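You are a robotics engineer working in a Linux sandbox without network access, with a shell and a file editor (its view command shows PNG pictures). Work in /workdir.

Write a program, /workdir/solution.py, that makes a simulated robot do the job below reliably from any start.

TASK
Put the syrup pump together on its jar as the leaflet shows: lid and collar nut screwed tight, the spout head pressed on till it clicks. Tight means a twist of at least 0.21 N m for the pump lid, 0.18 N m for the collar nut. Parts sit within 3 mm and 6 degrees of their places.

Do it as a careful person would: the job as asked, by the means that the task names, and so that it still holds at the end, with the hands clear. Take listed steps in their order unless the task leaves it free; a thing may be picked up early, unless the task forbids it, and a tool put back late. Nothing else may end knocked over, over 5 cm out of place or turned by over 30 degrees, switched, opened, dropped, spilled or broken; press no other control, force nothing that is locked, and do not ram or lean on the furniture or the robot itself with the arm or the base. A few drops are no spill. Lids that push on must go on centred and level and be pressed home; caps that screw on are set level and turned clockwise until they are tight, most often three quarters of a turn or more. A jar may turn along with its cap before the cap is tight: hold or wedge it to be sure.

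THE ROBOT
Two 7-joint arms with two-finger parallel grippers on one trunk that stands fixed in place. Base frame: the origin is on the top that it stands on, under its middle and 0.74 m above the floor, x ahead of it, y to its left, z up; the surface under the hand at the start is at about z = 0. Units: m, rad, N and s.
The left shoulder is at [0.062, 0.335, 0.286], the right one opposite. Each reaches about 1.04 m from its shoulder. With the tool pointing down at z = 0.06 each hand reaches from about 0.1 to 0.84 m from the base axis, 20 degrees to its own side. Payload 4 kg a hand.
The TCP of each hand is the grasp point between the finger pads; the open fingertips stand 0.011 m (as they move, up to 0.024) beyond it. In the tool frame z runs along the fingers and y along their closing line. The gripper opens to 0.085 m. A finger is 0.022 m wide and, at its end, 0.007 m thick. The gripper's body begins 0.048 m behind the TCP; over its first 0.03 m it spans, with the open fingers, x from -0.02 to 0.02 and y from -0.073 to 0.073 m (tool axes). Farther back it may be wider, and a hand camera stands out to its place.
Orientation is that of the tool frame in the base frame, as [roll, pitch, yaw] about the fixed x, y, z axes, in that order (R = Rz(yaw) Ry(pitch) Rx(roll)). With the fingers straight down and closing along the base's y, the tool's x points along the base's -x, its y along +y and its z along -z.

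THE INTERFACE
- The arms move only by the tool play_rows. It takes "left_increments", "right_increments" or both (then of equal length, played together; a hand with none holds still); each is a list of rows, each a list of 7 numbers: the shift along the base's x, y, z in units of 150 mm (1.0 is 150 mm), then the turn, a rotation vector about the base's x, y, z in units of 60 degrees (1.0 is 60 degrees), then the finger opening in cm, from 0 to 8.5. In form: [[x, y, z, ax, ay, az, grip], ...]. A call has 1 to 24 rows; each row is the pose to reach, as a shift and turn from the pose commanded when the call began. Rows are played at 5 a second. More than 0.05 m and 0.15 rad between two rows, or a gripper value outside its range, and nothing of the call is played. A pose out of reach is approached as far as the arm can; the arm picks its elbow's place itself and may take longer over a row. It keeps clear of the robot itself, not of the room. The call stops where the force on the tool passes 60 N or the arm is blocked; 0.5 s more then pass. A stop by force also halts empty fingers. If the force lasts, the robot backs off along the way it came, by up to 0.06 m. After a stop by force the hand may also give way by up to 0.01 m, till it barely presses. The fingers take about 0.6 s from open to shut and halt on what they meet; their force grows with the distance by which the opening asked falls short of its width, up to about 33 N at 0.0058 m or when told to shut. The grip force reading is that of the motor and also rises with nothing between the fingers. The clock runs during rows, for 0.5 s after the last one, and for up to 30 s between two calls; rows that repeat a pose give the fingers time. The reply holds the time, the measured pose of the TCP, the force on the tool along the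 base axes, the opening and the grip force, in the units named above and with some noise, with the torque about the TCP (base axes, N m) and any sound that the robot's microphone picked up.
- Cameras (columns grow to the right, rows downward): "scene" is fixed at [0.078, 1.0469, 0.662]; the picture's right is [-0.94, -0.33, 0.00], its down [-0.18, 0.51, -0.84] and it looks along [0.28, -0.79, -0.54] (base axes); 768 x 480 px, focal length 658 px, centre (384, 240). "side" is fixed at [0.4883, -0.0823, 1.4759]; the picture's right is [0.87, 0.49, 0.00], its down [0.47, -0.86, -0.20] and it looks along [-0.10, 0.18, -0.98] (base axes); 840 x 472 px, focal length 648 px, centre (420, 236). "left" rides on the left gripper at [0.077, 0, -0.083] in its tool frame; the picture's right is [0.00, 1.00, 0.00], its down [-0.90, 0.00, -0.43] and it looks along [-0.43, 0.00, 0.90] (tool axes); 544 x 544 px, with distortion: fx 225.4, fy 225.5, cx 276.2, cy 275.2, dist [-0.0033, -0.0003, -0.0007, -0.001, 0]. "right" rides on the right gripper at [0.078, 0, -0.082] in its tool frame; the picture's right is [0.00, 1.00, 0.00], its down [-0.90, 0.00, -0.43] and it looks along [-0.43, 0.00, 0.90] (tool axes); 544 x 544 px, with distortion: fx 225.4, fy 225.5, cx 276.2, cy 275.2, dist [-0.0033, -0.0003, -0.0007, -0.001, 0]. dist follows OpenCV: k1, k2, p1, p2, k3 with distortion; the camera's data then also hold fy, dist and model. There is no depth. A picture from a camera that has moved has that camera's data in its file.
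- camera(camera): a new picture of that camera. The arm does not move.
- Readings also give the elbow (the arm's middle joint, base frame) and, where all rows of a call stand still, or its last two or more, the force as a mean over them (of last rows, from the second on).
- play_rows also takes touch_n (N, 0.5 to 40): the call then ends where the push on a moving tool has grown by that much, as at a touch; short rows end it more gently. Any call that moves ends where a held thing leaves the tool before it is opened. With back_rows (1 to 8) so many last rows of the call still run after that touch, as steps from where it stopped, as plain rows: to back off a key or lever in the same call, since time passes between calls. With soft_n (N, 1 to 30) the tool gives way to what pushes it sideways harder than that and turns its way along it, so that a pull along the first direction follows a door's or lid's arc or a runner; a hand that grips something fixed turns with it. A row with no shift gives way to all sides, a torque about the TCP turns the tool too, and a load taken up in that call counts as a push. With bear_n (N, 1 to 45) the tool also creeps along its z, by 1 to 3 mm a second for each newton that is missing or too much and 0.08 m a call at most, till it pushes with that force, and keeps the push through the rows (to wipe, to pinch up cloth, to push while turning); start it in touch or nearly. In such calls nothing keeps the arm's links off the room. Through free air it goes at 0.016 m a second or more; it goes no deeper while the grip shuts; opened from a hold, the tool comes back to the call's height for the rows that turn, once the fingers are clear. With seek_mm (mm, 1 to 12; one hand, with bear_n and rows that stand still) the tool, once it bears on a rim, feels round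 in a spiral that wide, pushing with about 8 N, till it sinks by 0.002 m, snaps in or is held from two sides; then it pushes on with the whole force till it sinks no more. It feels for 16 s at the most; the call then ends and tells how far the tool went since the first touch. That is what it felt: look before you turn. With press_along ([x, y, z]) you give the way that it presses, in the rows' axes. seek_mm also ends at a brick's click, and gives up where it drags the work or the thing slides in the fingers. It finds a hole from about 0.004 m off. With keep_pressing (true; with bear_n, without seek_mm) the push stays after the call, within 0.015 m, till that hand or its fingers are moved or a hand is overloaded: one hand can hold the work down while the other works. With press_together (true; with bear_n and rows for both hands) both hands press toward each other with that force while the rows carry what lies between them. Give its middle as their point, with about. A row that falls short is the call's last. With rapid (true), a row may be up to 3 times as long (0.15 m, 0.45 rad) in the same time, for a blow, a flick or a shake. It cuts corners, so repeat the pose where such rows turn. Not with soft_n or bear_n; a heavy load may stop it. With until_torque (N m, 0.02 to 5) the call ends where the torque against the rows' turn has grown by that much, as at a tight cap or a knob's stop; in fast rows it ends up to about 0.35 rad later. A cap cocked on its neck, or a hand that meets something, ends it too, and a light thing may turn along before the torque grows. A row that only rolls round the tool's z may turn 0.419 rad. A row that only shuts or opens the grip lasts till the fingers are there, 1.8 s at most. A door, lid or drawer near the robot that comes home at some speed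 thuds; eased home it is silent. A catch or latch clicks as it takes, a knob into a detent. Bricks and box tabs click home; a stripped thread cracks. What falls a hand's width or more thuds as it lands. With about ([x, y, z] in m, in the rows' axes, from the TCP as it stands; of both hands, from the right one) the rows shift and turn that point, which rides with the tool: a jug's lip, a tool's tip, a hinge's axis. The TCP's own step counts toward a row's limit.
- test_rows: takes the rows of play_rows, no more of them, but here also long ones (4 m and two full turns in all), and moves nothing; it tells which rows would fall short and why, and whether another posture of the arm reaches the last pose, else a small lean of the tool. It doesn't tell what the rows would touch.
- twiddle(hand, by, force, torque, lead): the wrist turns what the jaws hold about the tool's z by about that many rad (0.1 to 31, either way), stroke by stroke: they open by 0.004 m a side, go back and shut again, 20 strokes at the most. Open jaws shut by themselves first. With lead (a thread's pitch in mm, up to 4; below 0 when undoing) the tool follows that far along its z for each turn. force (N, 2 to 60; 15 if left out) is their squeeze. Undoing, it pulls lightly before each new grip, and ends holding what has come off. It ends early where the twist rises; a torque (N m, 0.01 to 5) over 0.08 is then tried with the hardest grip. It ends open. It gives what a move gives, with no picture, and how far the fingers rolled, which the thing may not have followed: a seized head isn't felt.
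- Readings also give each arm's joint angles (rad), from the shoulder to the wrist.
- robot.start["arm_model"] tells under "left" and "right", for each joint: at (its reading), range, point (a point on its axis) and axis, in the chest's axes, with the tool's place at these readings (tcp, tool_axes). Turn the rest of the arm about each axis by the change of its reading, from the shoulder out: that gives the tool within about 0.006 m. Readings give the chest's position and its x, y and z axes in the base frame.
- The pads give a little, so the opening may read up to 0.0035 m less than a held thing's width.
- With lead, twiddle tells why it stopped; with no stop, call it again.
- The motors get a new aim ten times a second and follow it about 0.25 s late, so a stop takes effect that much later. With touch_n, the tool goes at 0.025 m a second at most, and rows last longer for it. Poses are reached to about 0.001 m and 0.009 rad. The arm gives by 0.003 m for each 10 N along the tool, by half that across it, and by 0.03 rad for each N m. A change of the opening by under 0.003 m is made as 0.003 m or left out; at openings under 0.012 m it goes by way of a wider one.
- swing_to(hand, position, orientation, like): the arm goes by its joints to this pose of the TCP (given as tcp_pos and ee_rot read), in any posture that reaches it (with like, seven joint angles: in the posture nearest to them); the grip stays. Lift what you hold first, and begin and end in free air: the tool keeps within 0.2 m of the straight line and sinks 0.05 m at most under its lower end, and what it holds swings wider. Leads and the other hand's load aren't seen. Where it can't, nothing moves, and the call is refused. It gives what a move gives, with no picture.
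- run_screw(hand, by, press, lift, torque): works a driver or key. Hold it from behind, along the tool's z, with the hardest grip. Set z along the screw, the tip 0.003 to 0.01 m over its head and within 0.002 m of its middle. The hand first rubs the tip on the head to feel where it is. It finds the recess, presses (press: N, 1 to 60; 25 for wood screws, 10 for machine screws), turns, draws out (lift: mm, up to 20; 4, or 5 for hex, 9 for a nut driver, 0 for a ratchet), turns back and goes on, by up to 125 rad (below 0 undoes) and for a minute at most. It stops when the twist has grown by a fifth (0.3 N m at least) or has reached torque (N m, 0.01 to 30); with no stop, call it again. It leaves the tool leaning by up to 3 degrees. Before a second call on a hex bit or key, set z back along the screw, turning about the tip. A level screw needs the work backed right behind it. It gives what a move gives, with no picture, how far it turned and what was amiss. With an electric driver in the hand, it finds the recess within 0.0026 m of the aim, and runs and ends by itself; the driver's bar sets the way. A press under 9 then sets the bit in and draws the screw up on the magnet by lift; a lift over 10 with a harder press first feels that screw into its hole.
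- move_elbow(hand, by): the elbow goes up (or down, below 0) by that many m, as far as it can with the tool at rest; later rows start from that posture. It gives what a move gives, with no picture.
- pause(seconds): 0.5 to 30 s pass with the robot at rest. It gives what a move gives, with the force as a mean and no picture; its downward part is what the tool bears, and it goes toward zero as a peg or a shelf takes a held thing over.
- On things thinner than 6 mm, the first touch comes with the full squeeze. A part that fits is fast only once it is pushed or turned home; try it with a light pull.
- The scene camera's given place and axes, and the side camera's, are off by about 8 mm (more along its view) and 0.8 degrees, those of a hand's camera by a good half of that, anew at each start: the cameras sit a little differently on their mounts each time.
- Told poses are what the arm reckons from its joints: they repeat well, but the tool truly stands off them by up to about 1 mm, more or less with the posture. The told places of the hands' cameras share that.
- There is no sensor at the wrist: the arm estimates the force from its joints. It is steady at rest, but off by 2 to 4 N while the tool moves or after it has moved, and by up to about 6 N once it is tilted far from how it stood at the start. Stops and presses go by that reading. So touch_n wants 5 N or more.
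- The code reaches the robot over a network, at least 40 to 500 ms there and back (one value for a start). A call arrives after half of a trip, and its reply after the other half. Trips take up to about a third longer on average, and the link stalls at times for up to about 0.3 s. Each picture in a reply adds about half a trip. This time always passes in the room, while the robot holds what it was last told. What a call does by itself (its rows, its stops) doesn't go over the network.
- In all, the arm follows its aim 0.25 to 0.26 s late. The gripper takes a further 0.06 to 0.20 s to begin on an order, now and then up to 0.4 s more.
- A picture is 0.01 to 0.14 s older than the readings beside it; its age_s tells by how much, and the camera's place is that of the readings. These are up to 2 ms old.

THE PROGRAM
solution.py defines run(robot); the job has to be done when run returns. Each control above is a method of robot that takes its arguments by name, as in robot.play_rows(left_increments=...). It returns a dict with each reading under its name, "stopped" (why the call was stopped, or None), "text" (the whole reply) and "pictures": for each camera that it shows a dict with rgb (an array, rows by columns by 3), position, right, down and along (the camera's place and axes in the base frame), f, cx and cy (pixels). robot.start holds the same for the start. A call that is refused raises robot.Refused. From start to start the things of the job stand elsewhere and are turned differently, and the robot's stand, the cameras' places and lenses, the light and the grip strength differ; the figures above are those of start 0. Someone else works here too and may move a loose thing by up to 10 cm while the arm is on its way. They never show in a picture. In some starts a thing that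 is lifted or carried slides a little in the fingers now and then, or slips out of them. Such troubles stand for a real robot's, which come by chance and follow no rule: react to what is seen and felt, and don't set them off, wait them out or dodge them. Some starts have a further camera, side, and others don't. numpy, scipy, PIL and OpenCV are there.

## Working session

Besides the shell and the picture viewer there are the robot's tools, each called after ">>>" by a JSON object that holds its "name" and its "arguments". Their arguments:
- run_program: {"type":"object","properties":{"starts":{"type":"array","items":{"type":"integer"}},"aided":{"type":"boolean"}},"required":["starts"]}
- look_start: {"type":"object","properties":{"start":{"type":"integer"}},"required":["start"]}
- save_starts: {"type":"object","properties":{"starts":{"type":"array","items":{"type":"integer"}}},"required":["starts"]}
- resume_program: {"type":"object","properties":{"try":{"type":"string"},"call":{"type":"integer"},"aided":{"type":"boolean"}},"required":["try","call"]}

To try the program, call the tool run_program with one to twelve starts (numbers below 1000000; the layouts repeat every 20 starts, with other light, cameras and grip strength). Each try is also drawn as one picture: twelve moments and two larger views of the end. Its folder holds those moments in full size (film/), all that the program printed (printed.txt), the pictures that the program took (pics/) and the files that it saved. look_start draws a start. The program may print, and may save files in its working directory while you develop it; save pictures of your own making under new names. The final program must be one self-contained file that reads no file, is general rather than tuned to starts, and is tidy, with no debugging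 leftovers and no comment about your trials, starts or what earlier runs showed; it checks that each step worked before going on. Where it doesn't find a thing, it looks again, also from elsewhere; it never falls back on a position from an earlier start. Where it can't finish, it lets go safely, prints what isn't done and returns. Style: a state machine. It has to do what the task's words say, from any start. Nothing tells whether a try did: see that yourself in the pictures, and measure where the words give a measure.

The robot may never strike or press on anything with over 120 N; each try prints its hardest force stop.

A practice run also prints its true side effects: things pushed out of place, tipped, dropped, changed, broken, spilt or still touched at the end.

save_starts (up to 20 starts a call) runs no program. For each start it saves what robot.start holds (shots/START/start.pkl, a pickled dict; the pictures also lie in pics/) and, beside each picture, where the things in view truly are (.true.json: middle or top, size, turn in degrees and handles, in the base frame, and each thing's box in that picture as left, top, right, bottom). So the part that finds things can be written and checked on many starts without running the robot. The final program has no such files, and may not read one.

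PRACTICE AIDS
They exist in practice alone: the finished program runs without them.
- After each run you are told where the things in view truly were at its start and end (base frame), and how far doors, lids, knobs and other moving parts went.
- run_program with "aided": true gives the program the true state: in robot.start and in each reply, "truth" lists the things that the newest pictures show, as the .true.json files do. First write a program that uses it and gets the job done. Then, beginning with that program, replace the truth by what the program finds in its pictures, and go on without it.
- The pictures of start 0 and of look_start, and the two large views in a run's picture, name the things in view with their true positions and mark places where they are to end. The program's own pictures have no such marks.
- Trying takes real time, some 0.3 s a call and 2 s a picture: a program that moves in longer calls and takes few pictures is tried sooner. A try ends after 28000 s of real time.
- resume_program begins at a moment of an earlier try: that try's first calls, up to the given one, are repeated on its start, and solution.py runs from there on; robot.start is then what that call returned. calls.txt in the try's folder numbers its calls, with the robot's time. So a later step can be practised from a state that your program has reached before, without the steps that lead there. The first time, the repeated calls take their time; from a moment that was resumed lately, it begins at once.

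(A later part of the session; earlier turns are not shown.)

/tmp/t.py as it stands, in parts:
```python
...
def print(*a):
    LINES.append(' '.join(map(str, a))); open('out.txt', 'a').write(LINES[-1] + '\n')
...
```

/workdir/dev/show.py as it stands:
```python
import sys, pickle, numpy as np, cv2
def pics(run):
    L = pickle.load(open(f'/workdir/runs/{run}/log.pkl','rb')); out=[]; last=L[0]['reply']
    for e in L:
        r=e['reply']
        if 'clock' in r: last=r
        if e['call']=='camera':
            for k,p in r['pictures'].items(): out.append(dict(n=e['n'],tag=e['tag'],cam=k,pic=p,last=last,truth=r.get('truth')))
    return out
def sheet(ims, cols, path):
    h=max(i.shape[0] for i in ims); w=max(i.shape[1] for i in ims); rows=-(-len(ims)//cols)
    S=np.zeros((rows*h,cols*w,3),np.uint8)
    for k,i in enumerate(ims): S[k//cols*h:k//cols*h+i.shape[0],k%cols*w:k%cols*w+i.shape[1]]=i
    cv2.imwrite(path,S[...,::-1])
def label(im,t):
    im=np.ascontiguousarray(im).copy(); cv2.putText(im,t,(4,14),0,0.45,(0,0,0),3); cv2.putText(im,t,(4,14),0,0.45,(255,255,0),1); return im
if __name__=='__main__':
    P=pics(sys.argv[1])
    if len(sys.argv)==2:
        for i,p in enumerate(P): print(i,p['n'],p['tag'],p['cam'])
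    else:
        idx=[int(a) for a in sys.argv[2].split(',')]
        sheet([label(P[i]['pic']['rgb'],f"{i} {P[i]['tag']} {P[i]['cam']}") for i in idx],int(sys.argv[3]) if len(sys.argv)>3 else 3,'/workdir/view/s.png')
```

>>> {"name": "run_program", "arguments": {"starts": [41,42,43,44,45,47,49,50,51,56], "aided": true}}

```text
start 41: the program ran to its end; ended at 202 s after 124 calls; force stops 0; side effects: none; picture: runs/010_start41/film.png
truly, at the start (base frame, m): syrup jar middle [0.413, 0.131, 0.058], turned -116.0 degrees; pump barrel middle [0.251, -0.233, 0.016], turned 153.0 degrees; valve ball middle [0.172, 0.053, 0.007], turned 145.0 degrees; pump spring middle [0.269, 0.054, 0.023], turned -42.0 degrees; pump plunger middle [0.255, -0.145, 0.054], turned 155.0 degrees; guide bush middle [0.116, -0.2, 0.013], turned -56.0 degrees; portion ring middle [0.296, 0.003, 0.008], turned -2.0 degrees; pump lid middle [0.619, 0.045, 0.022], turned -53.0 degrees; collar nut middle [0.681, -0.132, 0.014], turned 79.0 degrees; spout head middle [0.799, 0.02, 0.013], turned 101.0 degrees; leaflet middle [0.665, -0.336, 0.133], turned 172.0 degrees; drain rack middle [0.277, -0.156, 0.027], turned 155.0 degrees
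truly, at the end (base frame, m): syrup jar middle [0.413, 0.131, 0.058], turned -116.0 degrees; pump barrel middle [0.413, 0.131, 0.088], turned 128.0 degrees; valve ball middle [0.413, 0.131, 0.092], turned -158.0 degrees; pump spring middle [0.413, 0.131, 0.109], turned -37.0 degrees; pump plunger middle [0.413, 0.131, 0.177], turned 155.0 degrees; guide bush middle [0.272, -0.1, 0.014], turned -38.0 degrees; portion ring middle [0.296, 0.003, 0.008], turned -2.0 degrees; pump lid middle [0.413, 0.131, 0.127], turned 154.0 degrees; collar nut middle [0.681, -0.132, 0.014], turned 79.0 degrees; spout head middle [0.799, 0.02, 0.013], turned 101.0 degrees; drain rack middle [0.277, -0.156, 0.027], turned 155.0 degrees
moved pump lid c=[0.656, 0.091, 0.022] z=[0.0, 0.043] yaw=-52.0 tilt=0 ; moved pump lid c=[0.668, 0.106, 0.022] z=[0.0, 0.043] yaw=-52.0 tilt=0 ; #124 play_rows: heard: thud | stopped in row 7 (left hand): the held thing left the tool;  ; SETBACK the left hand did not arrive (stopped in row 7 (left hand): the held thing left th ; SETBACK the left hand did not arrive (stopped in row 7 (left hand): the held thing left th

start 42: the program ran to its end; ended at 320 s after 173 calls; force stops 0; side effects: none; picture: runs/010_start42/film.png
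truly, at the start (base frame, m): syrup jar middle [0.484, 0.009, 0.058], turned -173.0 degrees; pump barrel middle [0.374, -0.157, 0.014], turned 127.0 degrees; valve ball middle [0.589, -0.192, 0.007], turned -43.0 degrees; pump spring middle [0.42, -0.2, 0.023], turned 19.0 degrees; pump plunger middle [0.216, -0.148, 0.054], turned -172.0 degrees; guide bush middle [0.081, 0.048, 0.013], turned 157.0 degrees; portion ring middle [0.308, -0.01, 0.008], turned 70.0 degrees; pump lid middle [0.725, -0.113, 0.022], turned -83.0 degrees; collar nut middle [0.593, 0.133, 0.014], turned -168.0 degrees; spout head middle [0.756, 0.004, 0.013], turned 1.0 degrees; drain rack middle [0.241, -0.144, 0.027], turned -172.0 degrees; leaflet middle [0.761, -0.334, 0.133], turned -176.0 degrees
truly, at the end (base frame, m): syrup jar middle [0.485, 0.01, 0.058], turned -174.0 degrees; pump barrel middle [0.484, 0.01, 0.088], turned 20.0 degrees; pump spring middle [0.485, 0.01, 0.109], turned -127.0 degrees; pump plunger middle [0.483, 0.01, 0.177], turned -109.0 degrees; guide bush middle [0.484, 0.01, 0.162], turned 30.0 degrees; portion ring middle [0.484, 0.01, 0.182], turned 70.0 degrees; pump lid middle [0.485, 0.01, 0.127], turned 108.0 degrees; collar nut middle [0.485, 0.01, 0.156], turned 24.0 degrees; spout head middle [0.756, 0.004, 0.013], turned 1.0 degrees; drain rack middle [0.241, -0.144, 0.027], turned -173.0 degrees
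SETBACK no clear way for the right hand ; SETBACK no clear way for the right hand ; SETBACK no clear way for the right hand ; SETBACK no clear way for the right hand ; SETBACK gave up

start 43: the program ran to its end; ended at 404 s after 223 calls; force stops 0; side effects: none; picture: runs/010_start43/film.png
truly, at the start (base frame, m): syrup jar middle [0.49, -0.107, 0.058], turned 8.0 degrees; pump barrel middle [0.174, -0.17, 0.014], turned -80.0 degrees; valve ball middle [0.056, -0.125, 0.007], turned -21.0 degrees; pump spring middle [0.48, 0.006, 0.023], turned -69.0 degrees; pump plunger middle [0.171, -0.016, 0.054], turned 160.0 degrees; guide bush middle [0.472, 0.126, 0.013], turned 81.0 degrees; portion ring middle [0.33, 0.127, 0.008], turned 128.0 degrees; pump lid middle [0.7, -0.103, 0.022], turned 31.0 degrees; collar nut middle [0.589, 0.195, 0.014], turned 30.0 degrees; spout head middle [0.83, -0.029, 0.013], turned -75.0 degrees
truly, at the end (base frame, m): syrup jar middle [0.49, -0.107, 0.058], turned 8.0 degrees; pump barrel middle [0.49, -0.107, 0.088], turned -101.0 degrees; valve ball middle [0.49, -0.107, 0.092], turned -68.0 degrees; pump spring middle [0.49, -0.106, 0.109], turned -100.0 degrees; pump plunger middle [0.489, -0.107, 0.177], turned 76.0 degrees; guide bush middle [0.489, -0.107, 0.162], turned -5.0 degrees; portion ring middle [0.489, -0.107, 0.182], turned 128.0 degrees; pump lid middle [0.49, -0.107, 0.127], turned -141.0 degrees; collar nut middle [0.49, -0.107, 0.153], turned 42.0 degrees; spout head middle [0.521, -0.103, 0.225], turned 8.0 degrees; drain rack middle [0.194, -0.025, 0.027], turned 160.0 degrees; leaflet middle [0.796, -0.325, 0.133], turned 177.0 degrees
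bad grip ; SLID [-1.5 -0.9 -1.8] ; SLID [ 4.2  3.9 -0.5] ; #219 play_rows: heard: snap

start 44: the program ran to its end; ended at 43 s after 28 calls; force stops 0; side effects: none; picture: runs/010_start44/film.png
truly, at the start (base frame, m): syrup jar middle [0.174, -0.012, 0.058], turned 79.0 degrees; pump barrel middle [0.293, -0.306, 0.014], turned -89.0 degrees; valve ball middle [0.215, -0.289, 0.007], turned 8.0 degrees; pump spring middle [0.252, -0.205, 0.023], turned -67.0 degrees; pump plunger middle [0.349, -0.206, 0.054], turned -93.0 degrees; guide bush middle [0.523, -0.121, 0.013], turned 121.0 degrees; portion ring middle [0.17, -0.172, 0.008], turned -82.0 degrees; pump lid middle [0.162, 0.194, 0.022], turned 85.0 degrees; collar nut middle [0.236, 0.384, 0.014], turned -131.0 degrees; spout head middle [0.413, 0.063, 0.013], turned -138.0 degrees; drain rack middle [0.351, -0.181, 0.027], turned -93.0 degrees; leaflet middle [0.462, 0.402, 0.133], turned -79.0 degrees
truly, at the end (base frame, m): syrup jar middle [0.174, -0.012, 0.058], turned 79.0 degrees; pump barrel middle [0.293, -0.306, 0.014], turned -89.0 degrees; valve ball middle [0.215, -0.289, 0.007], turned 8.0 degrees; pump spring middle [0.252, -0.205, 0.023], turned -67.0 degrees; pump plunger middle [0.349, -0.206, 0.054], turned -93.0 degrees; guide bush middle [0.523, -0.121, 0.013], turned 121.0 degrees; portion ring middle [0.17, -0.172, 0.008], turned -82.0 degrees; pump lid middle [0.409, 0.036, 0.028], turned 130.0 degrees; collar nut middle [0.236, 0.384, 0.014], turned -131.0 degrees; spout head middle [0.539, 0.099, 0.013], turned -36.0 degrees; drain rack middle [0.351, -0.181, 0.027], turned -93.0 degrees; leaflet middle [0.462, 0.402, 0.133], turned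 -79.0 degrees
LOST pump lid c=[0.409, 0.036, 0.028] z=[-0.036, 0.092] yaw=130.0 tilt=144 ; SETBACK no plan for pump lid ; SETBACK no plan for pump lid ; SETBACK no plan for pump lid ; SETBACK gave up

start 45: the program ran to its end; ended at 130 s after 73 calls; force stops 0; side effects: none; picture: runs/010_start45/film.png
truly, at the start (base frame, m): syrup jar middle [0.195, 0.096, 0.058], turned -156.0 degrees; pump barrel middle [0.511, -0.142, 0.014], turned 105.0 degrees; valve ball middle [0.289, 0.229, 0.007], turned -61.0 degrees; pump spring middle [0.407, 0.169, 0.023], turned -105.0 degrees; pump plunger middle [0.449, -0.008, 0.054], turned -93.0 degrees; guide bush middle [0.277, -0.033, 0.013], turned -28.0 degrees; portion ring middle [0.28, -0.107, 0.008], turned -22.0 degrees; pump lid middle [0.302, 0.368, 0.022], turned 88.0 degrees; collar nut middle [0.219, 0.25, 0.014], turned -27.0 degrees; spout head middle [0.131, 0.532, 0.013], turned 34.0 degrees; leaflet middle [0.565, 0.4, 0.133], turned -92.0 degrees; drain rack middle [0.45, 0.016, 0.027], turned -93.0 degrees
truly, at the end (base frame, m): syrup jar middle [0.195, 0.096, 0.058], turned -156.0 degrees; pump barrel middle [0.512, -0.143, 0.014], turned 115.0 degrees; valve ball middle [0.289, 0.229, 0.007], turned -61.0 degrees; pump spring middle [0.407, 0.169, 0.023], turned -105.0 degrees; pump plunger middle [0.449, -0.008, 0.054], turned -93.0 degrees; guide bush middle [0.277, -0.033, 0.013], turned -28.0 degrees; portion ring middle [0.28, -0.107, 0.008], turned -22.0 degrees; pump lid middle [0.195, 0.096, 0.13], turned 137.0 degrees; collar nut middle [0.219, 0.25, 0.014], turned -27.0 degrees; spout head middle [0.131, 0.532, 0.013], turned 34.0 degrees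; drain rack middle [0.45, 0.016, 0.027], turned -93.0 degrees; leaflet middle [0.565, 0.4, 0.133], turned -92.0 degrees
bad grip ; bad grip ; bad grip ; bad grip ; SETBACK gave up

start 47: the program ran to its end; ended at 442 s after 210 calls; force stops 0; side effects: none; picture: runs/010_start47/film.png
truly, at the start (base frame, m): syrup jar middle [0.257, 0.205, 0.058], turned -45.0 degrees; pump barrel middle [0.329, -0.202, 0.014], turned 163.0 degrees; valve ball middle [0.228, -0.136, 0.007], turned 91.0 degrees; pump spring middle [0.403, 0.017, 0.023], turned 124.0 degrees; pump plunger middle [0.424, -0.162, 0.054], turned -107.0 degrees; guide bush middle [0.318, -0.147, 0.013], turned -120.0 degrees; portion ring middle [0.174, 0.062, 0.008], turned -142.0 degrees; pump lid middle [0.266, 0.427, 0.022], turned 49.0 degrees; collar nut middle [0.562, 0.111, 0.014], turned 9.0 degrees; spout head middle [0.428, 0.178, 0.013], turned -110.0 degrees; leaflet middle [0.638, 0.409, 0.133], turned -90.0 degrees; drain rack middle [0.432, -0.138, 0.027], turned -107.0 degrees
truly, at the end (base frame, m): syrup jar middle [0.256, 0.205, 0.058], turned -46.0 degrees; pump barrel middle [0.352, 0.21, 0.014], turned -28.0 degrees; valve ball middle [0.261, 0.17, 0.019], turned 7.0 degrees; pump spring middle [0.244, 0.23, 0.022], turned -163.0 degrees; pump plunger middle [0.272, 0.213, 0.02], turned 23.0 degrees; guide bush middle [0.255, 0.205, 0.153], turned 142.0 degrees; portion ring middle [0.264, 0.186, 0.175], turned -142.0 degrees; pump lid middle [0.256, 0.205, 0.127], turned -162.0 degrees; collar nut middle [0.256, 0.205, 0.15], turned -88.0 degrees; spout head middle [0.304, 0.107, 0.013], turned 78.0 degrees; drain rack middle [0.431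, -0.138, 0.027], turned -107.0 degrees
#65 play_rows: heard: thud ; #82 play_rows: heard: thud ; SLID [ 0.  -0.5 -2.1] ; #208 play_rows: heard: thud

start 49: the program ran to its end; ended at 365 s after 209 calls; force stops 0; side effects: none; picture: runs/010_start49/film.png
truly, at the start (base frame, m): syrup jar middle [0.384, 0.086, 0.058], turned -90.0 degrees; pump barrel middle [0.251, 0.051, 0.014], turned 161.0 degrees; valve ball middle [0.437, -0.016, 0.007], turned 36.0 degrees; pump spring middle [0.281, -0.167, 0.023], turned 126.0 degrees; pump plunger middle [0.428, -0.225, 0.054], turned -78.0 degrees; guide bush middle [0.327, -0.065, 0.013], turned 158.0 degrees; portion ring middle [0.273, -0.229, 0.008], turned 0.0 degrees; pump lid middle [0.411, 0.307, 0.022], turned -22.0 degrees; collar nut middle [0.219, -0.077, 0.014], turned -111.0 degrees; spout head middle [0.251, 0.246, 0.013], turned 159.0 degrees; drain rack middle [0.423, -0.2, 0.027], turned -78.0 degrees; leaflet middle [0.648, 0.344, 0.133], turned -85.0 degrees
truly, at the end (base frame, m): syrup jar middle [0.384, 0.086, 0.058], turned -90.0 degrees; pump barrel middle [0.384, 0.086, 0.088], turned -166.0 degrees; valve ball middle [0.384, 0.086, 0.091], turned 17.0 degrees; pump spring middle [0.383, 0.086, 0.109], turned 134.0 degrees; pump plunger middle [0.384, 0.086, 0.177], turned -22.0 degrees; guide bush middle [0.384, 0.086, 0.162], turned 159.0 degrees; portion ring middle [0.384, 0.086, 0.182], turned 1.0 degrees; pump lid middle [0.384, 0.086, 0.127], turned 158.0 degrees; collar nut middle [0.384, 0.086, 0.156], turned -75.0 degrees; spout head middle [0.384, 0.053, 0.223], turned -89.0 degrees; drain rack middle [0.423, -0.201, 0.027], turned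 -78.0 degrees; leaflet middle [0.648, 0.344, 0.133], turned -85.0 degrees
moved pump lid c=[0.438, 0.254, 0.022] z=[0.0, 0.043] yaw=-22.0 tilt=0 ; moved pump lid c=[0.453, 0.225, 0.022] z=[0.0, 0.043] yaw=-22.0 tilt=0 ; #205 play_rows: heard: snap

start 50: the program ran to its end; ended at 91 s after 49 calls; force stops 0; side effects: pump barrel is still touched; picture: runs/010_start50/film.png
truly, at the start (base frame, m): syrup jar middle [0.352, 0.223, 0.058], turned 91.0 degrees; pump barrel middle [0.146, -0.002, 0.014], turned -89.0 degrees; valve ball middle [0.343, -0.238, 0.007], turned 65.0 degrees; pump spring middle [0.18, 0.115, 0.023], turned -78.0 degrees; pump plunger middle [0.309, -0.031, 0.054], turned -105.0 degrees; guide bush middle [0.539, 0.086, 0.013], turned 104.0 degrees; portion ring middle [0.27, -0.157, 0.008], turned -136.0 degrees; pump lid middle [0.347, 0.384, 0.022], turned 83.0 degrees; collar nut middle [0.194, 0.225, 0.014], turned 11.0 degrees; spout head middle [0.152, 0.451, 0.013], turned -132.0 degrees; leaflet middle [0.541, 0.367, 0.133], turned -90.0 degrees; drain rack middle [0.315, -0.007, 0.027], turned -105.0 degrees
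truly, at the end (base frame, m): syrup jar middle [0.352, 0.223, 0.058], turned 87.0 degrees; pump barrel middle [0.146, -0.002, 0.055], turned -89.0 degrees; valve ball middle [0.343, -0.238, 0.007], turned 65.0 degrees; pump spring middle [0.18, 0.115, 0.023], turned -78.0 degrees; pump plunger middle [0.309, -0.031, 0.054], turned -105.0 degrees; guide bush middle [0.539, 0.086, 0.013], turned 104.0 degrees; portion ring middle [0.27, -0.157, 0.008], turned -136.0 degrees; pump lid middle [0.352, 0.223, 0.127], turned -100.0 degrees; collar nut middle [0.194, 0.225, 0.014], turned 11.0 degrees; spout head middle [0.152, 0.451, 0.013], turned -132.0 degrees; drain rack middle [0.315, -0.007, 0.027], turned -105.0 degrees; leaflet middle [0.541, 0.367, 0.133], turned -90.0 degrees
SETBACK no clear way for the right hand ; SETBACK no clear way for the right hand

start 51: the program ran to its end; ended at 337 s after 200 calls; force stops 1, the hardest at 74 N; side effects: none; picture: runs/010_start51/film.png
truly, at the start (base frame, m): syrup jar middle [0.34, 0.076, 0.058], turned -95.0 degrees; pump barrel middle [0.397, -0.227, 0.016], turned 49.0 degrees; valve ball middle [0.246, -0.231, 0.007], turned -121.0 degrees; pump spring middle [0.439, -0.031, 0.023], turned -173.0 degrees; pump plunger middle [0.463, -0.24, 0.054], turned -109.0 degrees; guide bush middle [0.176, -0.007, 0.013], turned 178.0 degrees; portion ring middle [0.333, -0.111, 0.008], turned 120.0 degrees; pump lid middle [0.36, 0.277, 0.022], turned -81.0 degrees; collar nut middle [0.192, 0.115, 0.014], turned 48.0 degrees; spout head middle [0.177, 0.433, 0.013], turned 117.0 degrees; drain rack middle [0.472, -0.217, 0.027], turned -109.0 degrees
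truly, at the end (base frame, m): syrup jar middle [0.336, 0.085, 0.058], turned -105.0 degrees; pump barrel middle [0.336, 0.085, 0.088], turned -169.0 degrees; valve ball middle [0.336, 0.085, 0.091], turned -113.0 degrees; pump spring middle [0.335, 0.086, 0.109], turned -164.0 degrees; pump plunger middle [0.336, 0.085, 0.177], turned -179.0 degrees; guide bush middle [0.336, 0.084, 0.162], turned 161.0 degrees; portion ring middle [0.336, 0.084, 0.182], turned 117.0 degrees; pump lid middle [0.336, 0.085, 0.127], turned 90.0 degrees; collar nut middle [0.336, 0.085, 0.155], turned 8.0 degrees; spout head middle [0.328, 0.054, 0.224], turned -104.0 degrees; drain rack middle [0.471, -0.217, 0.027], turned -109.0 degrees
SLID [-0.3  1.  -1.8] ; #151 play_rows: right hand out of reach, approached as far as the arm can: row 17 (row 17: ; #152 play_rows: right hand out of reach, approached as far as the arm can: row 3 (row 3: j ; #154 play_rows: right hand out of reach, approached as far as the arm can: row 2 (row 2: j ; #158 play_rows: right hand out of reach, approached as far as the arm can: row 4 (row 4: j ; SETBACK the right hand did not arrive (out of reach) ; SETBACK the right hand did not arrive (stopped in row 7 (right hand): the held thing left  ; SLID [ 1.4 -1.2 -0.9] ; #196 play_rows: heard: snap

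start 56: the program ran to its end; ended at 335 s after 193 calls; force stops 0; side effects: none; picture: runs/010_start56/film.png
truly, at the start (base frame, m): syrup jar middle [0.371, 0.016, 0.058], turned -86.0 degrees; pump barrel middle [0.473, -0.094, 0.014], turned -161.0 degrees; valve ball middle [0.368, -0.153, 0.007], turned 32.0 degrees; pump spring middle [0.203, -0.202, 0.023], turned 77.0 degrees; pump plunger middle [0.419, -0.251, 0.054], turned -86.0 degrees; guide bush middle [0.176, 0.05, 0.013], turned 151.0 degrees; portion ring middle [0.503, -0.01, 0.008], turned -14.0 degrees; pump lid middle [0.335, 0.231, 0.022], turned 112.0 degrees; collar nut middle [0.227, -0.083, 0.014], turned 43.0 degrees; spout head middle [0.195, 0.419, 0.013], turned 76.0 degrees; drain rack middle [0.417, -0.226, 0.027], turned -86.0 degrees; leaflet middle [0.64, 0.304, 0.133], turned -86.0 degrees
truly, at the end (base frame, m): syrup jar middle [0.372, 0.016, 0.058], turned -86.0 degrees; pump barrel middle [0.372, 0.016, 0.088], turned -165.0 degrees; valve ball middle [0.372, 0.016, 0.091], turned 48.0 degrees; pump spring middle [0.372, 0.017, 0.109], turned 74.0 degrees; pump plunger middle [0.372, 0.017, 0.177], turned -133.0 degrees; guide bush middle [0.372, 0.016, 0.162], turned 153.0 degrees; portion ring middle [0.372, 0.016, 0.182], turned -15.0 degrees; pump lid middle [0.372, 0.016, 0.127], turned -68.0 degrees; collar nut middle [0.372, 0.016, 0.157], turned -123.0 degrees; spout head middle [0.374, -0.016, 0.224], turned -86.0 degrees; drain rack middle [0.417, -0.226, 0.027], turned -86.0 degrees; leaflet middle [0.64, 0.304, 0.133], turned -86.0 degrees
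SLID [-1.2  0.3 -1.7] ; #189 play_rows: heard: snap
```

```bash
cd /workdir; for s in 41 44 45 47 51; do echo "#### $s"; grep -v "^   look in\|^   lift in\|^   down in\|force on the tool changed\|^   after" runs/010_start$s/out.txt | sed 's/F=\[.*//; s/c=//' | cut -c1-150 | case $s in 41) tail -5;; 44) cat;; 45) tail -22 | head -14;; 47) sed -n '/pump barrel/,/valve ball right/p' | head -8;; 51) sed -n '/== collar/,/== portion/p';; esac; done; grep -h "stroke\|slow\|press" runs/010_start{49,56,43}/out.txt | sed 's/c=\[[^]]*\]//g; s/#[0-9]* t=[0-9.]* p=\[[^]]*\]//' | cut -c1-190
```

```text
#### 41
== guide bush left tilt 0 final True t 186.5 #114
   grip in hand [-0.   0.1 24. ] tilt 0 w 0.018 #121
   #124 play_rows: heard: thud | stopped in row 7 (left hand): the held thing left the tool; the commanded pose is now the measured one
SETBACK the left hand did not arrive (stopped in row 7 (left hand): the held thing left the tool; the commanded pose is now the measured one)
SETBACK the left hand did not arrive (stopped in row 7 (left hand): the held thing left the tool; the commanded pose is now the measured one)
#### 44
== pump lid right tilt 0 final True t 22.5 #14
   grip in hand [ 0.4 -0.4 16.1] tilt 0 w 0.0513 #20
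   #25 play_rows: stopped in row 1 (right hand): the held thing left the tool; the commanded pose is now the measured one
   over in hand [-183.   -75.2  155.4] tilt 144 w 0.0 #25
   LOST pump lid [0.409, 0.036, 0.028] z=[-0.036, 0.092] yaw=130.0 tilt=144
    pump lid [0.409, 0.036, 0.028] z=[-0.036, 0.092] yaw=130.0 tilt=144
SETBACK no plan for pump lid
SETBACK no plan for pump lid
SETBACK no plan for pump lid
SETBACK gave up
#### 45
== pump lid left tilt 15 final True t 34.8 #16
   grip in hand [-0.9 -0.1 18.5] tilt 0 w 0.052 #22
   over in hand [-0.5 -0.1 19.1] tilt 0 w 0.052 #27
   down pump lid [0.195, 0.096, 0.133] z=[0.111, 0.154] yaw=58.0 tilt=0 #29 t=56.0 p=[0.2, 0.0936, 0.1505] yaw=-0.522 q7=-0.436 
  stroke 3.36 pump lid [0.195, 0.096, 0.13] z=[0.109, 0.152] yaw=-144.0 tilt=0 jar -156.0 #31 t=62.8 p=[0.1979, 0.0942, 0.1607] yaw=2.404 q7=2.274 
   #35 play_rows: stopped in row 5 (left hand): the torque grew by the amount asked; the commanded pose is now the measured one
  stroke 3.82 pump lid [0.195, 0.096, 0.13] z=[0.109, 0.152] yaw=-156.0 tilt=0 jar -156.0 #35 t=71.8 p=[0.1983, 0.0939, 0.1483] yaw=-0.981 q7=0.298 
  slow 0.57 pump lid [0.195, 0.096, 0.13] z=[0.108, 0.151] yaw=171.0 tilt=0 jar -156.0 #36 t=77.6 p=[0.1983, 0.0938, 0.1491] yaw=-1.552 q7=0.761 
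  slow 0.56 pump lid [0.195, 0.096, 0.13] z=[0.108, 0.151] yaw=137.0 tilt=0 jar -156.0 #37 t=82.1 p=[0.2002, 0.0918, 0.1518] yaw=-2.112 q7=1.276 
== pump barrel right tilt 90 final True t 85.7 #40
   grip in hand [-33.   -0.   13.1] tilt 86 w 0.01 #46
   bad grip
== pump barrel right tilt 90 final True t 101.1 #49
   grip in hand [-33.2  -0.1  12.8] tilt 86 w 0.01 #54
#### 47
== pump barrel right tilt 60 final True t 61.5 #33
   grip in hand [-3.2 -0.5 19. ] tilt 87 w 0.0281 #39
   over in hand [-3.1  0.1 19.3] tilt 174 w 0.0281 #44
   down pump barrel [0.256, 0.205, 0.223] z=[0.151, 0.294] yaw=-126.0 tilt=173 #46 t=85.5 p=[0.2637, 0.1923, 0.2345] yaw=2.087 q7=1.171 
== valve ball left tilt 0 final True t 89.1 #50
   grip in hand [-0.  -0.3 18.4] tilt 0 w 0.014 #56
   over in hand [-0.4 -0.8 17.7] tilt 1 w 0.014 #61
   down valve ball [0.256, 0.206, 0.162] z=[0.154, 0.169] yaw=91.0 tilt=1 #63 t=114.9 p=[0.2555, 0.2053, 0.1795] yaw=-1.051 q7=0.492 
#### 51
== collar nut right tilt 0 final True t 202.9 #130
   grip in hand [ 0.3  0.3 17.3] tilt 0 w 0.0517 #137
   over in hand [ 0.5  0.  17.4] tilt 0 w 0.0517 #142
   down collar nut [0.34, 0.076, 0.159] z=[0.145, 0.172] yaw=48.0 tilt=0 #144 t=231.8 p=[0.3408, 0.0758, 0.1763] yaw=-2.883 q7=-0.108 
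  stroke 2.94 collar nut [0.34, 0.076, 0.157] z=[0.144, 0.171] yaw=-120.0 tilt=0 jar -95.0 #146 t=238.2 p=[0.3395, 0.0754, 0.1752] yaw=0.459 q7=-2.768
   #150 play_rows: stopped in row 24 (right hand): the torque grew by the amount asked; the commanded pose is now the measured one
  stroke 6.29 collar nut [0.34, 0.076, 0.156] z=[0.142, 0.169] yaw=47.0 tilt=0 jar -95.0 #150 t=252.3 p=[0.3395, 0.0752, 0.1742] yaw=0.471 q7=-2.766 
   #151 play_rows: right hand out of reach, approached as far as the arm can: row 17 (row 17: joint 6, 7 at its end (1 is at the shoulder); short by 0
  slow 0.44 collar nut [0.34, 0.076, 0.155] z=[0.142, 0.169] yaw=22.0 tilt=0 jar -95.0 #151 t=256.6 p=[0.3396, 0.0753, 0.1744] yaw=0.033 q7=-3.061 
   #152 play_rows: right hand out of reach, approached as far as the arm can: row 3 (row 3: joint 6, 7 at its end (1 is at the shoulder); short by 0.0
  slow 0.02 collar nut [0.341, 0.073, 0.156] z=[0.142, 0.17] yaw=21.0 tilt=1 jar -96.0 #152 t=257.8 p=[0.3398, 0.0729, 0.1752] yaw=0.016 q7=-3.061 
   #154 play_rows: right hand out of reach, approached as far as the arm can: row 2 (row 2: joint 6, 7 at its end (1 is at the shoulder); short by 0.0
== portion ring right tilt 0 final True t 261.3 #155
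  stroke 1.68 pump lid  z=[0.11, 0.153] yaw=-119.0 tilt=0 jar -90.0  yaw=1.986 q7=2.829 F=[0.7, -3.5, -5.3] T=[0.23, -0.11, 0.07] w=0.0516 g=41.3
  stroke 4.2 pump lid  z=[0.108, 0.151] yaw=97.0 tilt=0 jar -90.0  yaw=2.822 q7=2.78 F=[2.8, -3.1, -0.1] T=[0.45, -0.01, -0.03] w=0.052 g=41.4
  stroke 7.42 pump lid  z=[0.106, 0.149] yaw=-88.0 tilt=0 jar -90.0  yaw=2.967 q7=2.789 F=[0.4, -1.8, 0.4] T=[-0.03, -0.32, 0.08] w=0.0512 g=41.6
  stroke 9.26 pump lid  z=[0.105, 0.148] yaw=166.0 tilt=0 jar -90.0  yaw=-1.803 q7=1.524 F=[2.3, -1.5, -0.1] T=[0.0, -0.13, -0.33] w=0.052 g=41.5
  slow 0.04 pump lid  z=[0.105, 0.148] yaw=163.0 tilt=0 jar -90.0  yaw=-1.845 q7=1.557 F=[0.9, -0.5, 1.0] T=[0.1, 0.17, -0.08] w=0.052 g=41.8
  slow 0.11 pump lid  z=[0.105, 0.148] yaw=158.0 tilt=0 jar -90.0  yaw=-1.952 q7=1.642 F=[-0.7, 0.1, -0.7] T=[0.01, -0.11, -0.2] w=0.052 g=41.8
  stroke 0.42 collar nut  z=[0.145, 0.172] yaw=-135.0 tilt=0 jar -90.0  yaw=2.717 q7=2.813 F=[-1.6, -1.5, 0.5] T=[0.04, -0.35, -0.06] w=0.052 g=41.4
  stroke 3.51 collar nut  z=[0.143, 0.17] yaw=48.0 tilt=0 jar -90.0  yaw=2.993 q7=2.845 F=[4.3, -0.7, -0.2] T=[0.09, 0.19, 0.05] w=0.0516 g=41.6
  stroke 4.52 collar nut  z=[0.143, 0.17] yaw=-9.0 tilt=0 jar -90.0  yaw=-0.928 q7=0.857 F=[0.4, -1.5, 1.9] T=[0.25, -0.07, -0.07] w=0.052 g=41.8
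  slow 0.57 collar nut  z=[0.143, 0.17] yaw=-42.0 tilt=0 jar -90.0  yaw=-1.494 q7=1.321 F=[-0.2, -2.4, 0.8] T=[0.28, -0.12, 0.1] w=0.052 g=41.5
  slow 0.57 collar nut  z=[0.142, 0.169] yaw=-75.0 tilt=0 jar -90.0  yaw=-2.064 q7=1.798 F=[-0.4, -1.7, -0.2] T=[0.28, 0.0, 0.07] w=0.052 g=41.1
   press 15 spout head  z=[0.215, 0.243] yaw=-89.0 tilt=1 pump plunger  z=[0.131, 0.224] yaw=-22.0 tilt=2  yaw=2.353 q7=1.621 F=[-1.1, -2.7, 14.9] T=[0.18, 0.1, 0.02] w=0.0379 g=41.8
   press 25 spout head  z=[0.213, 0.241] yaw=-89.0 tilt=1 pump plunger  z=[0.13, 0.224] yaw=-22.0 tilt=3  yaw=2.353 q7=1.621 F=[-1.1, -1.0, 24.3] T=[-0.11, 0.17, 0.02] w=0.0379 g=41.7
   press 35 spout head  z=[0.21, 0.238] yaw=-89.0 tilt=1 pump plunger  z=[0.13, 0.224] yaw=-23.0 tilt=3  yaw=2.353 q7=1.621 F=[-3.7, -4.6, 34.4] T=[-0.01, -0.09, -0.1] w=0.0379 g=41.8
  stroke 1.11 pump lid  z=[0.11, 0.153] yaw=49.0 tilt=0 jar -86.0  yaw=-2.424 q7=-2.752 F=[0.2, -1.2, -0.2] T=[0.33, 0.01, 0.14] w=0.0515 g=32.6
  stroke 3.78 pump lid  z=[0.109, 0.152] yaw=-104.0 tilt=0 jar -86.0  yaw=-1.73 q7=-2.843 F=[-1.6, 0.5, 0.0] T=[-0.14, -0.46, 0.17] w=0.0515 g=32.7
  stroke 7.0 pump lid  z=[0.107, 0.15] yaw=72.0 tilt=0 jar -86.0  yaw=-1.592 q7=-2.749 F=[0.6, 0.4, 0.7] T=[0.02, 0.03, -0.03] w=0.0515 g=32.2
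  stroke 9.26 pump lid  z=[0.105, 0.148] yaw=-60.0 tilt=0 jar -86.0  yaw=-0.482 q7=-2.077 F=[-0.2, -0.8, -0.5] T=[0.08, -0.12, 0.0] w=0.0512 g=32.2
  slow 0.1 pump lid  z=[0.105, 0.148] yaw=-65.0 tilt=0 jar -86.0  yaw=-0.579 q7=-2.157 F=[-0.4, -0.2, -0.7] T=[0.0, -0.16, 0.11] w=0.0512 g=32.3
  slow 0.04 pump lid  z=[0.105, 0.148] yaw=-68.0 tilt=0 jar -86.0  yaw=-0.614 q7=-2.183 F=[0.2, -1.9, -1.5] T=[0.2, -0.05, 0.12] w=0.0512 g=31.7
  stroke 1.75 collar nut  z=[0.144, 0.171] yaw=-58.0 tilt=0 jar -86.0  yaw=-1.749 q7=0.881 F=[-0.4, -1.0, -0.6] T=[0.21, -0.04, 0.12] w=0.052 g=32.8
  slow 0.57 collar nut  z=[0.144, 0.171] yaw=-91.0 tilt=0 jar -86.0  yaw=-2.319 q7=1.374 F=[1.0, -0.6, -0.3] T=[0.14, 0.06, 0.09] w=0.052 g=32.4
  slow 0.57 collar nut  z=[0.144, 0.171] yaw=-123.0 tilt=0 jar -86.0  yaw=-2.889 q7=1.861 F=[0.4, 1.9, -1.6] T=[0.06, 0.06, 0.21] w=0.052 g=32.6
   press 15 spout head  z=[0.214, 0.24] yaw=-86.0 tilt=0 pump plunger  z=[0.131, 0.223] yaw=-133.0 tilt=1  yaw=2.424 q7=1.279 F=[-2.0, -0.2, 14.8] T=[-0.13, -0.22, 0.16] w=0.0381 g=33.1
   press 25 spout head  z=[0.21, 0.237] yaw=-86.0 tilt=1 pump plunger  z=[0.131, 0.223] yaw=-133.0 tilt=2  yaw=2.424 q7=1.279 F=[-4.6, -0.1, 24.0] T=[-0.26, -0.2, 0.22] w=0.0381 g=32.1
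  stroke 0.44 pump lid  z=[0.111, 0.154] yaw=7.0 tilt=0 jar 8.0  yaw=-1.224 q7=-1.485 F=[-2.1, 1.2, -1.3] T=[0.11, -0.41, 0.05] w=0.0512 g=39.6
  slow 0.56 pump lid  z=[0.11, 0.154] yaw=-25.0 tilt=0 jar 8.0  yaw=-1.787 q7=-1.962 F=[1.7, -0.8, -2.4] T=[0.33, 0.33, -0.11] w=0.0512 g=40.1
  slow 0.57 pump lid  z=[0.11, 0.153] yaw=-58.0 tilt=0 jar 8.0  yaw=-2.36 q7=-2.449 F=[-0.9, 1.0, -2.3] T=[0.48, 0.13, 0.13] w=0.0512 g=39.3
  stroke 3.37 collar nut  z=[0.148, 0.176] yaw=-163.0 tilt=0 jar 8.0  yaw=2.391 q7=2.74 F=[-5.0, 6.4, 3.7] T=[-0.25, 0.03, -0.02] w=0.0515 g=40.0
  stroke 6.17 collar nut  z=[0.147, 0.174] yaw=36.0 tilt=0 jar 8.0  yaw=2.956 q7=2.768 F=[-1.0, 5.0, 4.1] T=[-0.15, 0.12, 0.02] w=0.052 g=40.5
  stroke 9.53 collar nut  z=[0.145, 0.172] yaw=-156.0 tilt=0 jar 8.0  yaw=2.962 q7=2.78 F=[-2.0, 3.9, 5.9] T=[-0.07, 0.09, -0.02] w=0.0515 g=40.2
  stroke 12.89 collar nut  z=[0.143, 0.17] yaw=12.0 tilt=0 jar 8.0  yaw=2.964 q7=2.81 F=[-1.0, 3.9, 6.5] T=[-0.13, 0.12, -0.03] w=0.052 g=39.9
  stroke 16.24 collar nut  z=[0.141, 0.168] yaw=-180.0 tilt=0 jar 8.0  yaw=2.969 q7=2.813 F=[-3.9, 5.4, 8.3] T=[-0.12, -0.33, 0.14] w=0.0512 g=40.8
  stroke 17.75 collar nut  z=[0.14, 0.167] yaw=94.0 tilt=0 jar 8.0  yaw=-1.471 q7=1.122 F=[0.4, 1.9, 2.6] T=[-0.14, 0.03, -0.18] w=0.052 g=40.7
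  slow 0.35 collar nut  z=[0.14, 0.167] yaw=74.0 tilt=0 jar 8.0  yaw=-1.818 q7=1.449 F=[-0.3, 2.2, 0.3] T=[-0.28, -0.02, -0.01] w=0.052 g=40.7
  slow 0.56 collar nut  z=[0.14, 0.167] yaw=42.0 tilt=0 jar 8.0  yaw=-2.375 q7=1.962 F=[0.5, 2.1, 1.5] T=[-0.26, -0.03, -0.03] w=0.052 g=40.3
   press 15 spout head  z=[0.215, 0.242] yaw=8.0 tilt=1 pump plunger  z=[0.131, 0.224] yaw=76.0 tilt=2  yaw=0.662 q7=0.161 F=[-0.5, -0.4, 14.8] T=[0.1, -0.01, -0.16] w=0.0381 g=41.1
   press 25 spout head  z=[0.21, 0.237] yaw=8.0 tilt=1 pump plunger  z=[0.13, 0.224] yaw=76.0 tilt=3  yaw=0.662 q7=0.166 F=[-0.4, 0.2, 24.6] T=[0.08, 0.06, -0.12] w=0.0381 g=40.4
```

```bash
cd /workdir
python3 - <<'EOF'
import sys; sys.path.insert(0,'/workdir/dev')
from show import *
P=pics('010_start49'); p=P[10]['pic']; print({k:v for k,v in p.items() if k!='rgb'}); l=P[10]['last']; print(l['left_tcp_pos'],l['left_ee_rot'])
import pickle
L=pickle.load(open('/workdir/runs/010_start41/log.pkl','rb')); print([t for t in L[-1]['reply']['truth'] if 'bush' in t['name']], [(e['n'],e['call'],e['reply'].get('clock'),e['reply'].get('left_tcp_pos')) for e in L[-5:]])
L=pickle.load(open('/workdir/runs/010_start44/log.pkl','rb')); print([(e['n'],e['call'],e['reply'].get('clock'),e['reply'].get('right_tcp_pos'),e['reply'].get('right_gripper_width'),e['reply']['stopped']) for e in L[20:27]]); print(L[23]['args'] if L[23]['call']!='play_rows' else len(L[23]['args']['right_increments']))
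EOF
du -sh runs; df -h . | tail -1; grep -h "stroke\|slow" runs/010_start{50,42,47}/out.txt | grep -i lid | sed 's/c=\[[^]]*\]//g; s/#[0-9]* t=[0-9.]* p=\[[^]]*\]//; s/yaw=[-0-9.]* q7=[-0-9.]*//' | cut -c1-150 | grep -A0 "slow\|stroke 9"
```

```text
{'position': array([0.4175, 0.2038, 0.1912]), 'right': array([-0.5002,  0.8659,  0.0027]), 'down': array([0.7827, 0.4507, 0.4294]), 'along': array([ 0.3705,  0.2169, -0.9031]), 'f': 225.4, 'cx': 276.2, 'cy': 275.2, 'fy': 225.5, 'dist': array([-0.0033, -0.0003, -0.0007, -0.001 ,  0.    ]), 'model': 'radial', 'age_s': 0.027}
[0.4834, 0.2428, 0.1078] [3.138, -0.001, -2.616]
[{'name': 'guide bush', 'centre': [0.275, -0.095, 0.016], 'size': [0.034, 0.034, 0.025], 'yaw': -36.0, 'tilt': 30, 'foot_top_z': [-0.005, 0.037]}] [(120, 'play_rows', 198.0, [0.116, -0.1998, 0.0367]), (121, 'play_rows', 199.2, [0.116, -0.1999, 0.037]), (122, 'camera', None, None), (123, 'play_rows', 200.2, [0.116, -0.1995, 0.0775]), (124, 'play_rows', 202.2, [0.3133, -0.065, 0.2092])]
[(20, 'play_rows', 34.0, [0.1622, 0.1935, 0.0381], 0.0513, None), (21, 'camera', None, None, None, None), (22, 'play_rows', 35.1, [0.1614, 0.194, 0.0783], 0.0513, None), (23, 'play_rows', 39.3, [0.2183, 0.0132, 0.1858], 0.0441, None), (24, 'camera', None, None, None, None), (25, 'play_rows', 40.1, [0.212, 0.01, 0.1823], 0.0, 'stopped in row 1 (right hand): the held thing left the tool; the commanded pose is now the measured one'), (26, 'camera', None, None, None, None)]
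16
1.3G	runs
/dev/vda        252G  2.8G   79G   4% /
  stroke 9.44 pump lid  z=[0.105, 0.148] yaw=-99.0 tilt=0 jar 88.0   F=[1.1, 1.3, -1.6] T=[-0.1, 0.17, -0.32] w=0.0512 g=43.8
  slow 0.02 pump lid  z=[0.105, 0.148] yaw=-100.0 tilt=0 jar 88.0   F=[-0.3, 1.5, -1.5] T=[-0.26, 0.11, -0.12] w=0.0512 g=43.5
  slow 0.01 pump lid  z=[0.105, 0.148] yaw=-100.0 tilt=0 jar 87.0   F=[0.3, 1.4, -1.5] T=[-0.15, 0.14, -0.26] w=0.0512 g=43.6
--
  slow 0.57 pump lid  z=[0.107, 0.15] yaw=-64.0 tilt=0 jar -174.0   F=[-2.5, -1.1, 1.8] T=[-0.15, -0.32, 0.02] w=0.0511 g=61.1
  slow 0.57 pump lid  z=[0.107, 0.15] yaw=-95.0 tilt=0 jar -174.0   F=[-0.5, 0.4, -0.7] T=[-0.22, -0.22, 0.04] w=0.0511 g=60.1
--
  slow 0.58 pump lid  z=[0.111, 0.154] yaw=-30.0 tilt=0 jar -46.0   F=[-4.7, -1.4, 1.5] T=[0.27, -0.74, 0.03] w=0.0516 g=35.0
  slow 0.56 pump lid  z=[0.11, 0.153] yaw=-64.0 tilt=0 jar -46.0   F=[-2.4, -1.1, 7.3] T=[-0.04, -0.88, 0.17] w=0.0472 g=35.2
```

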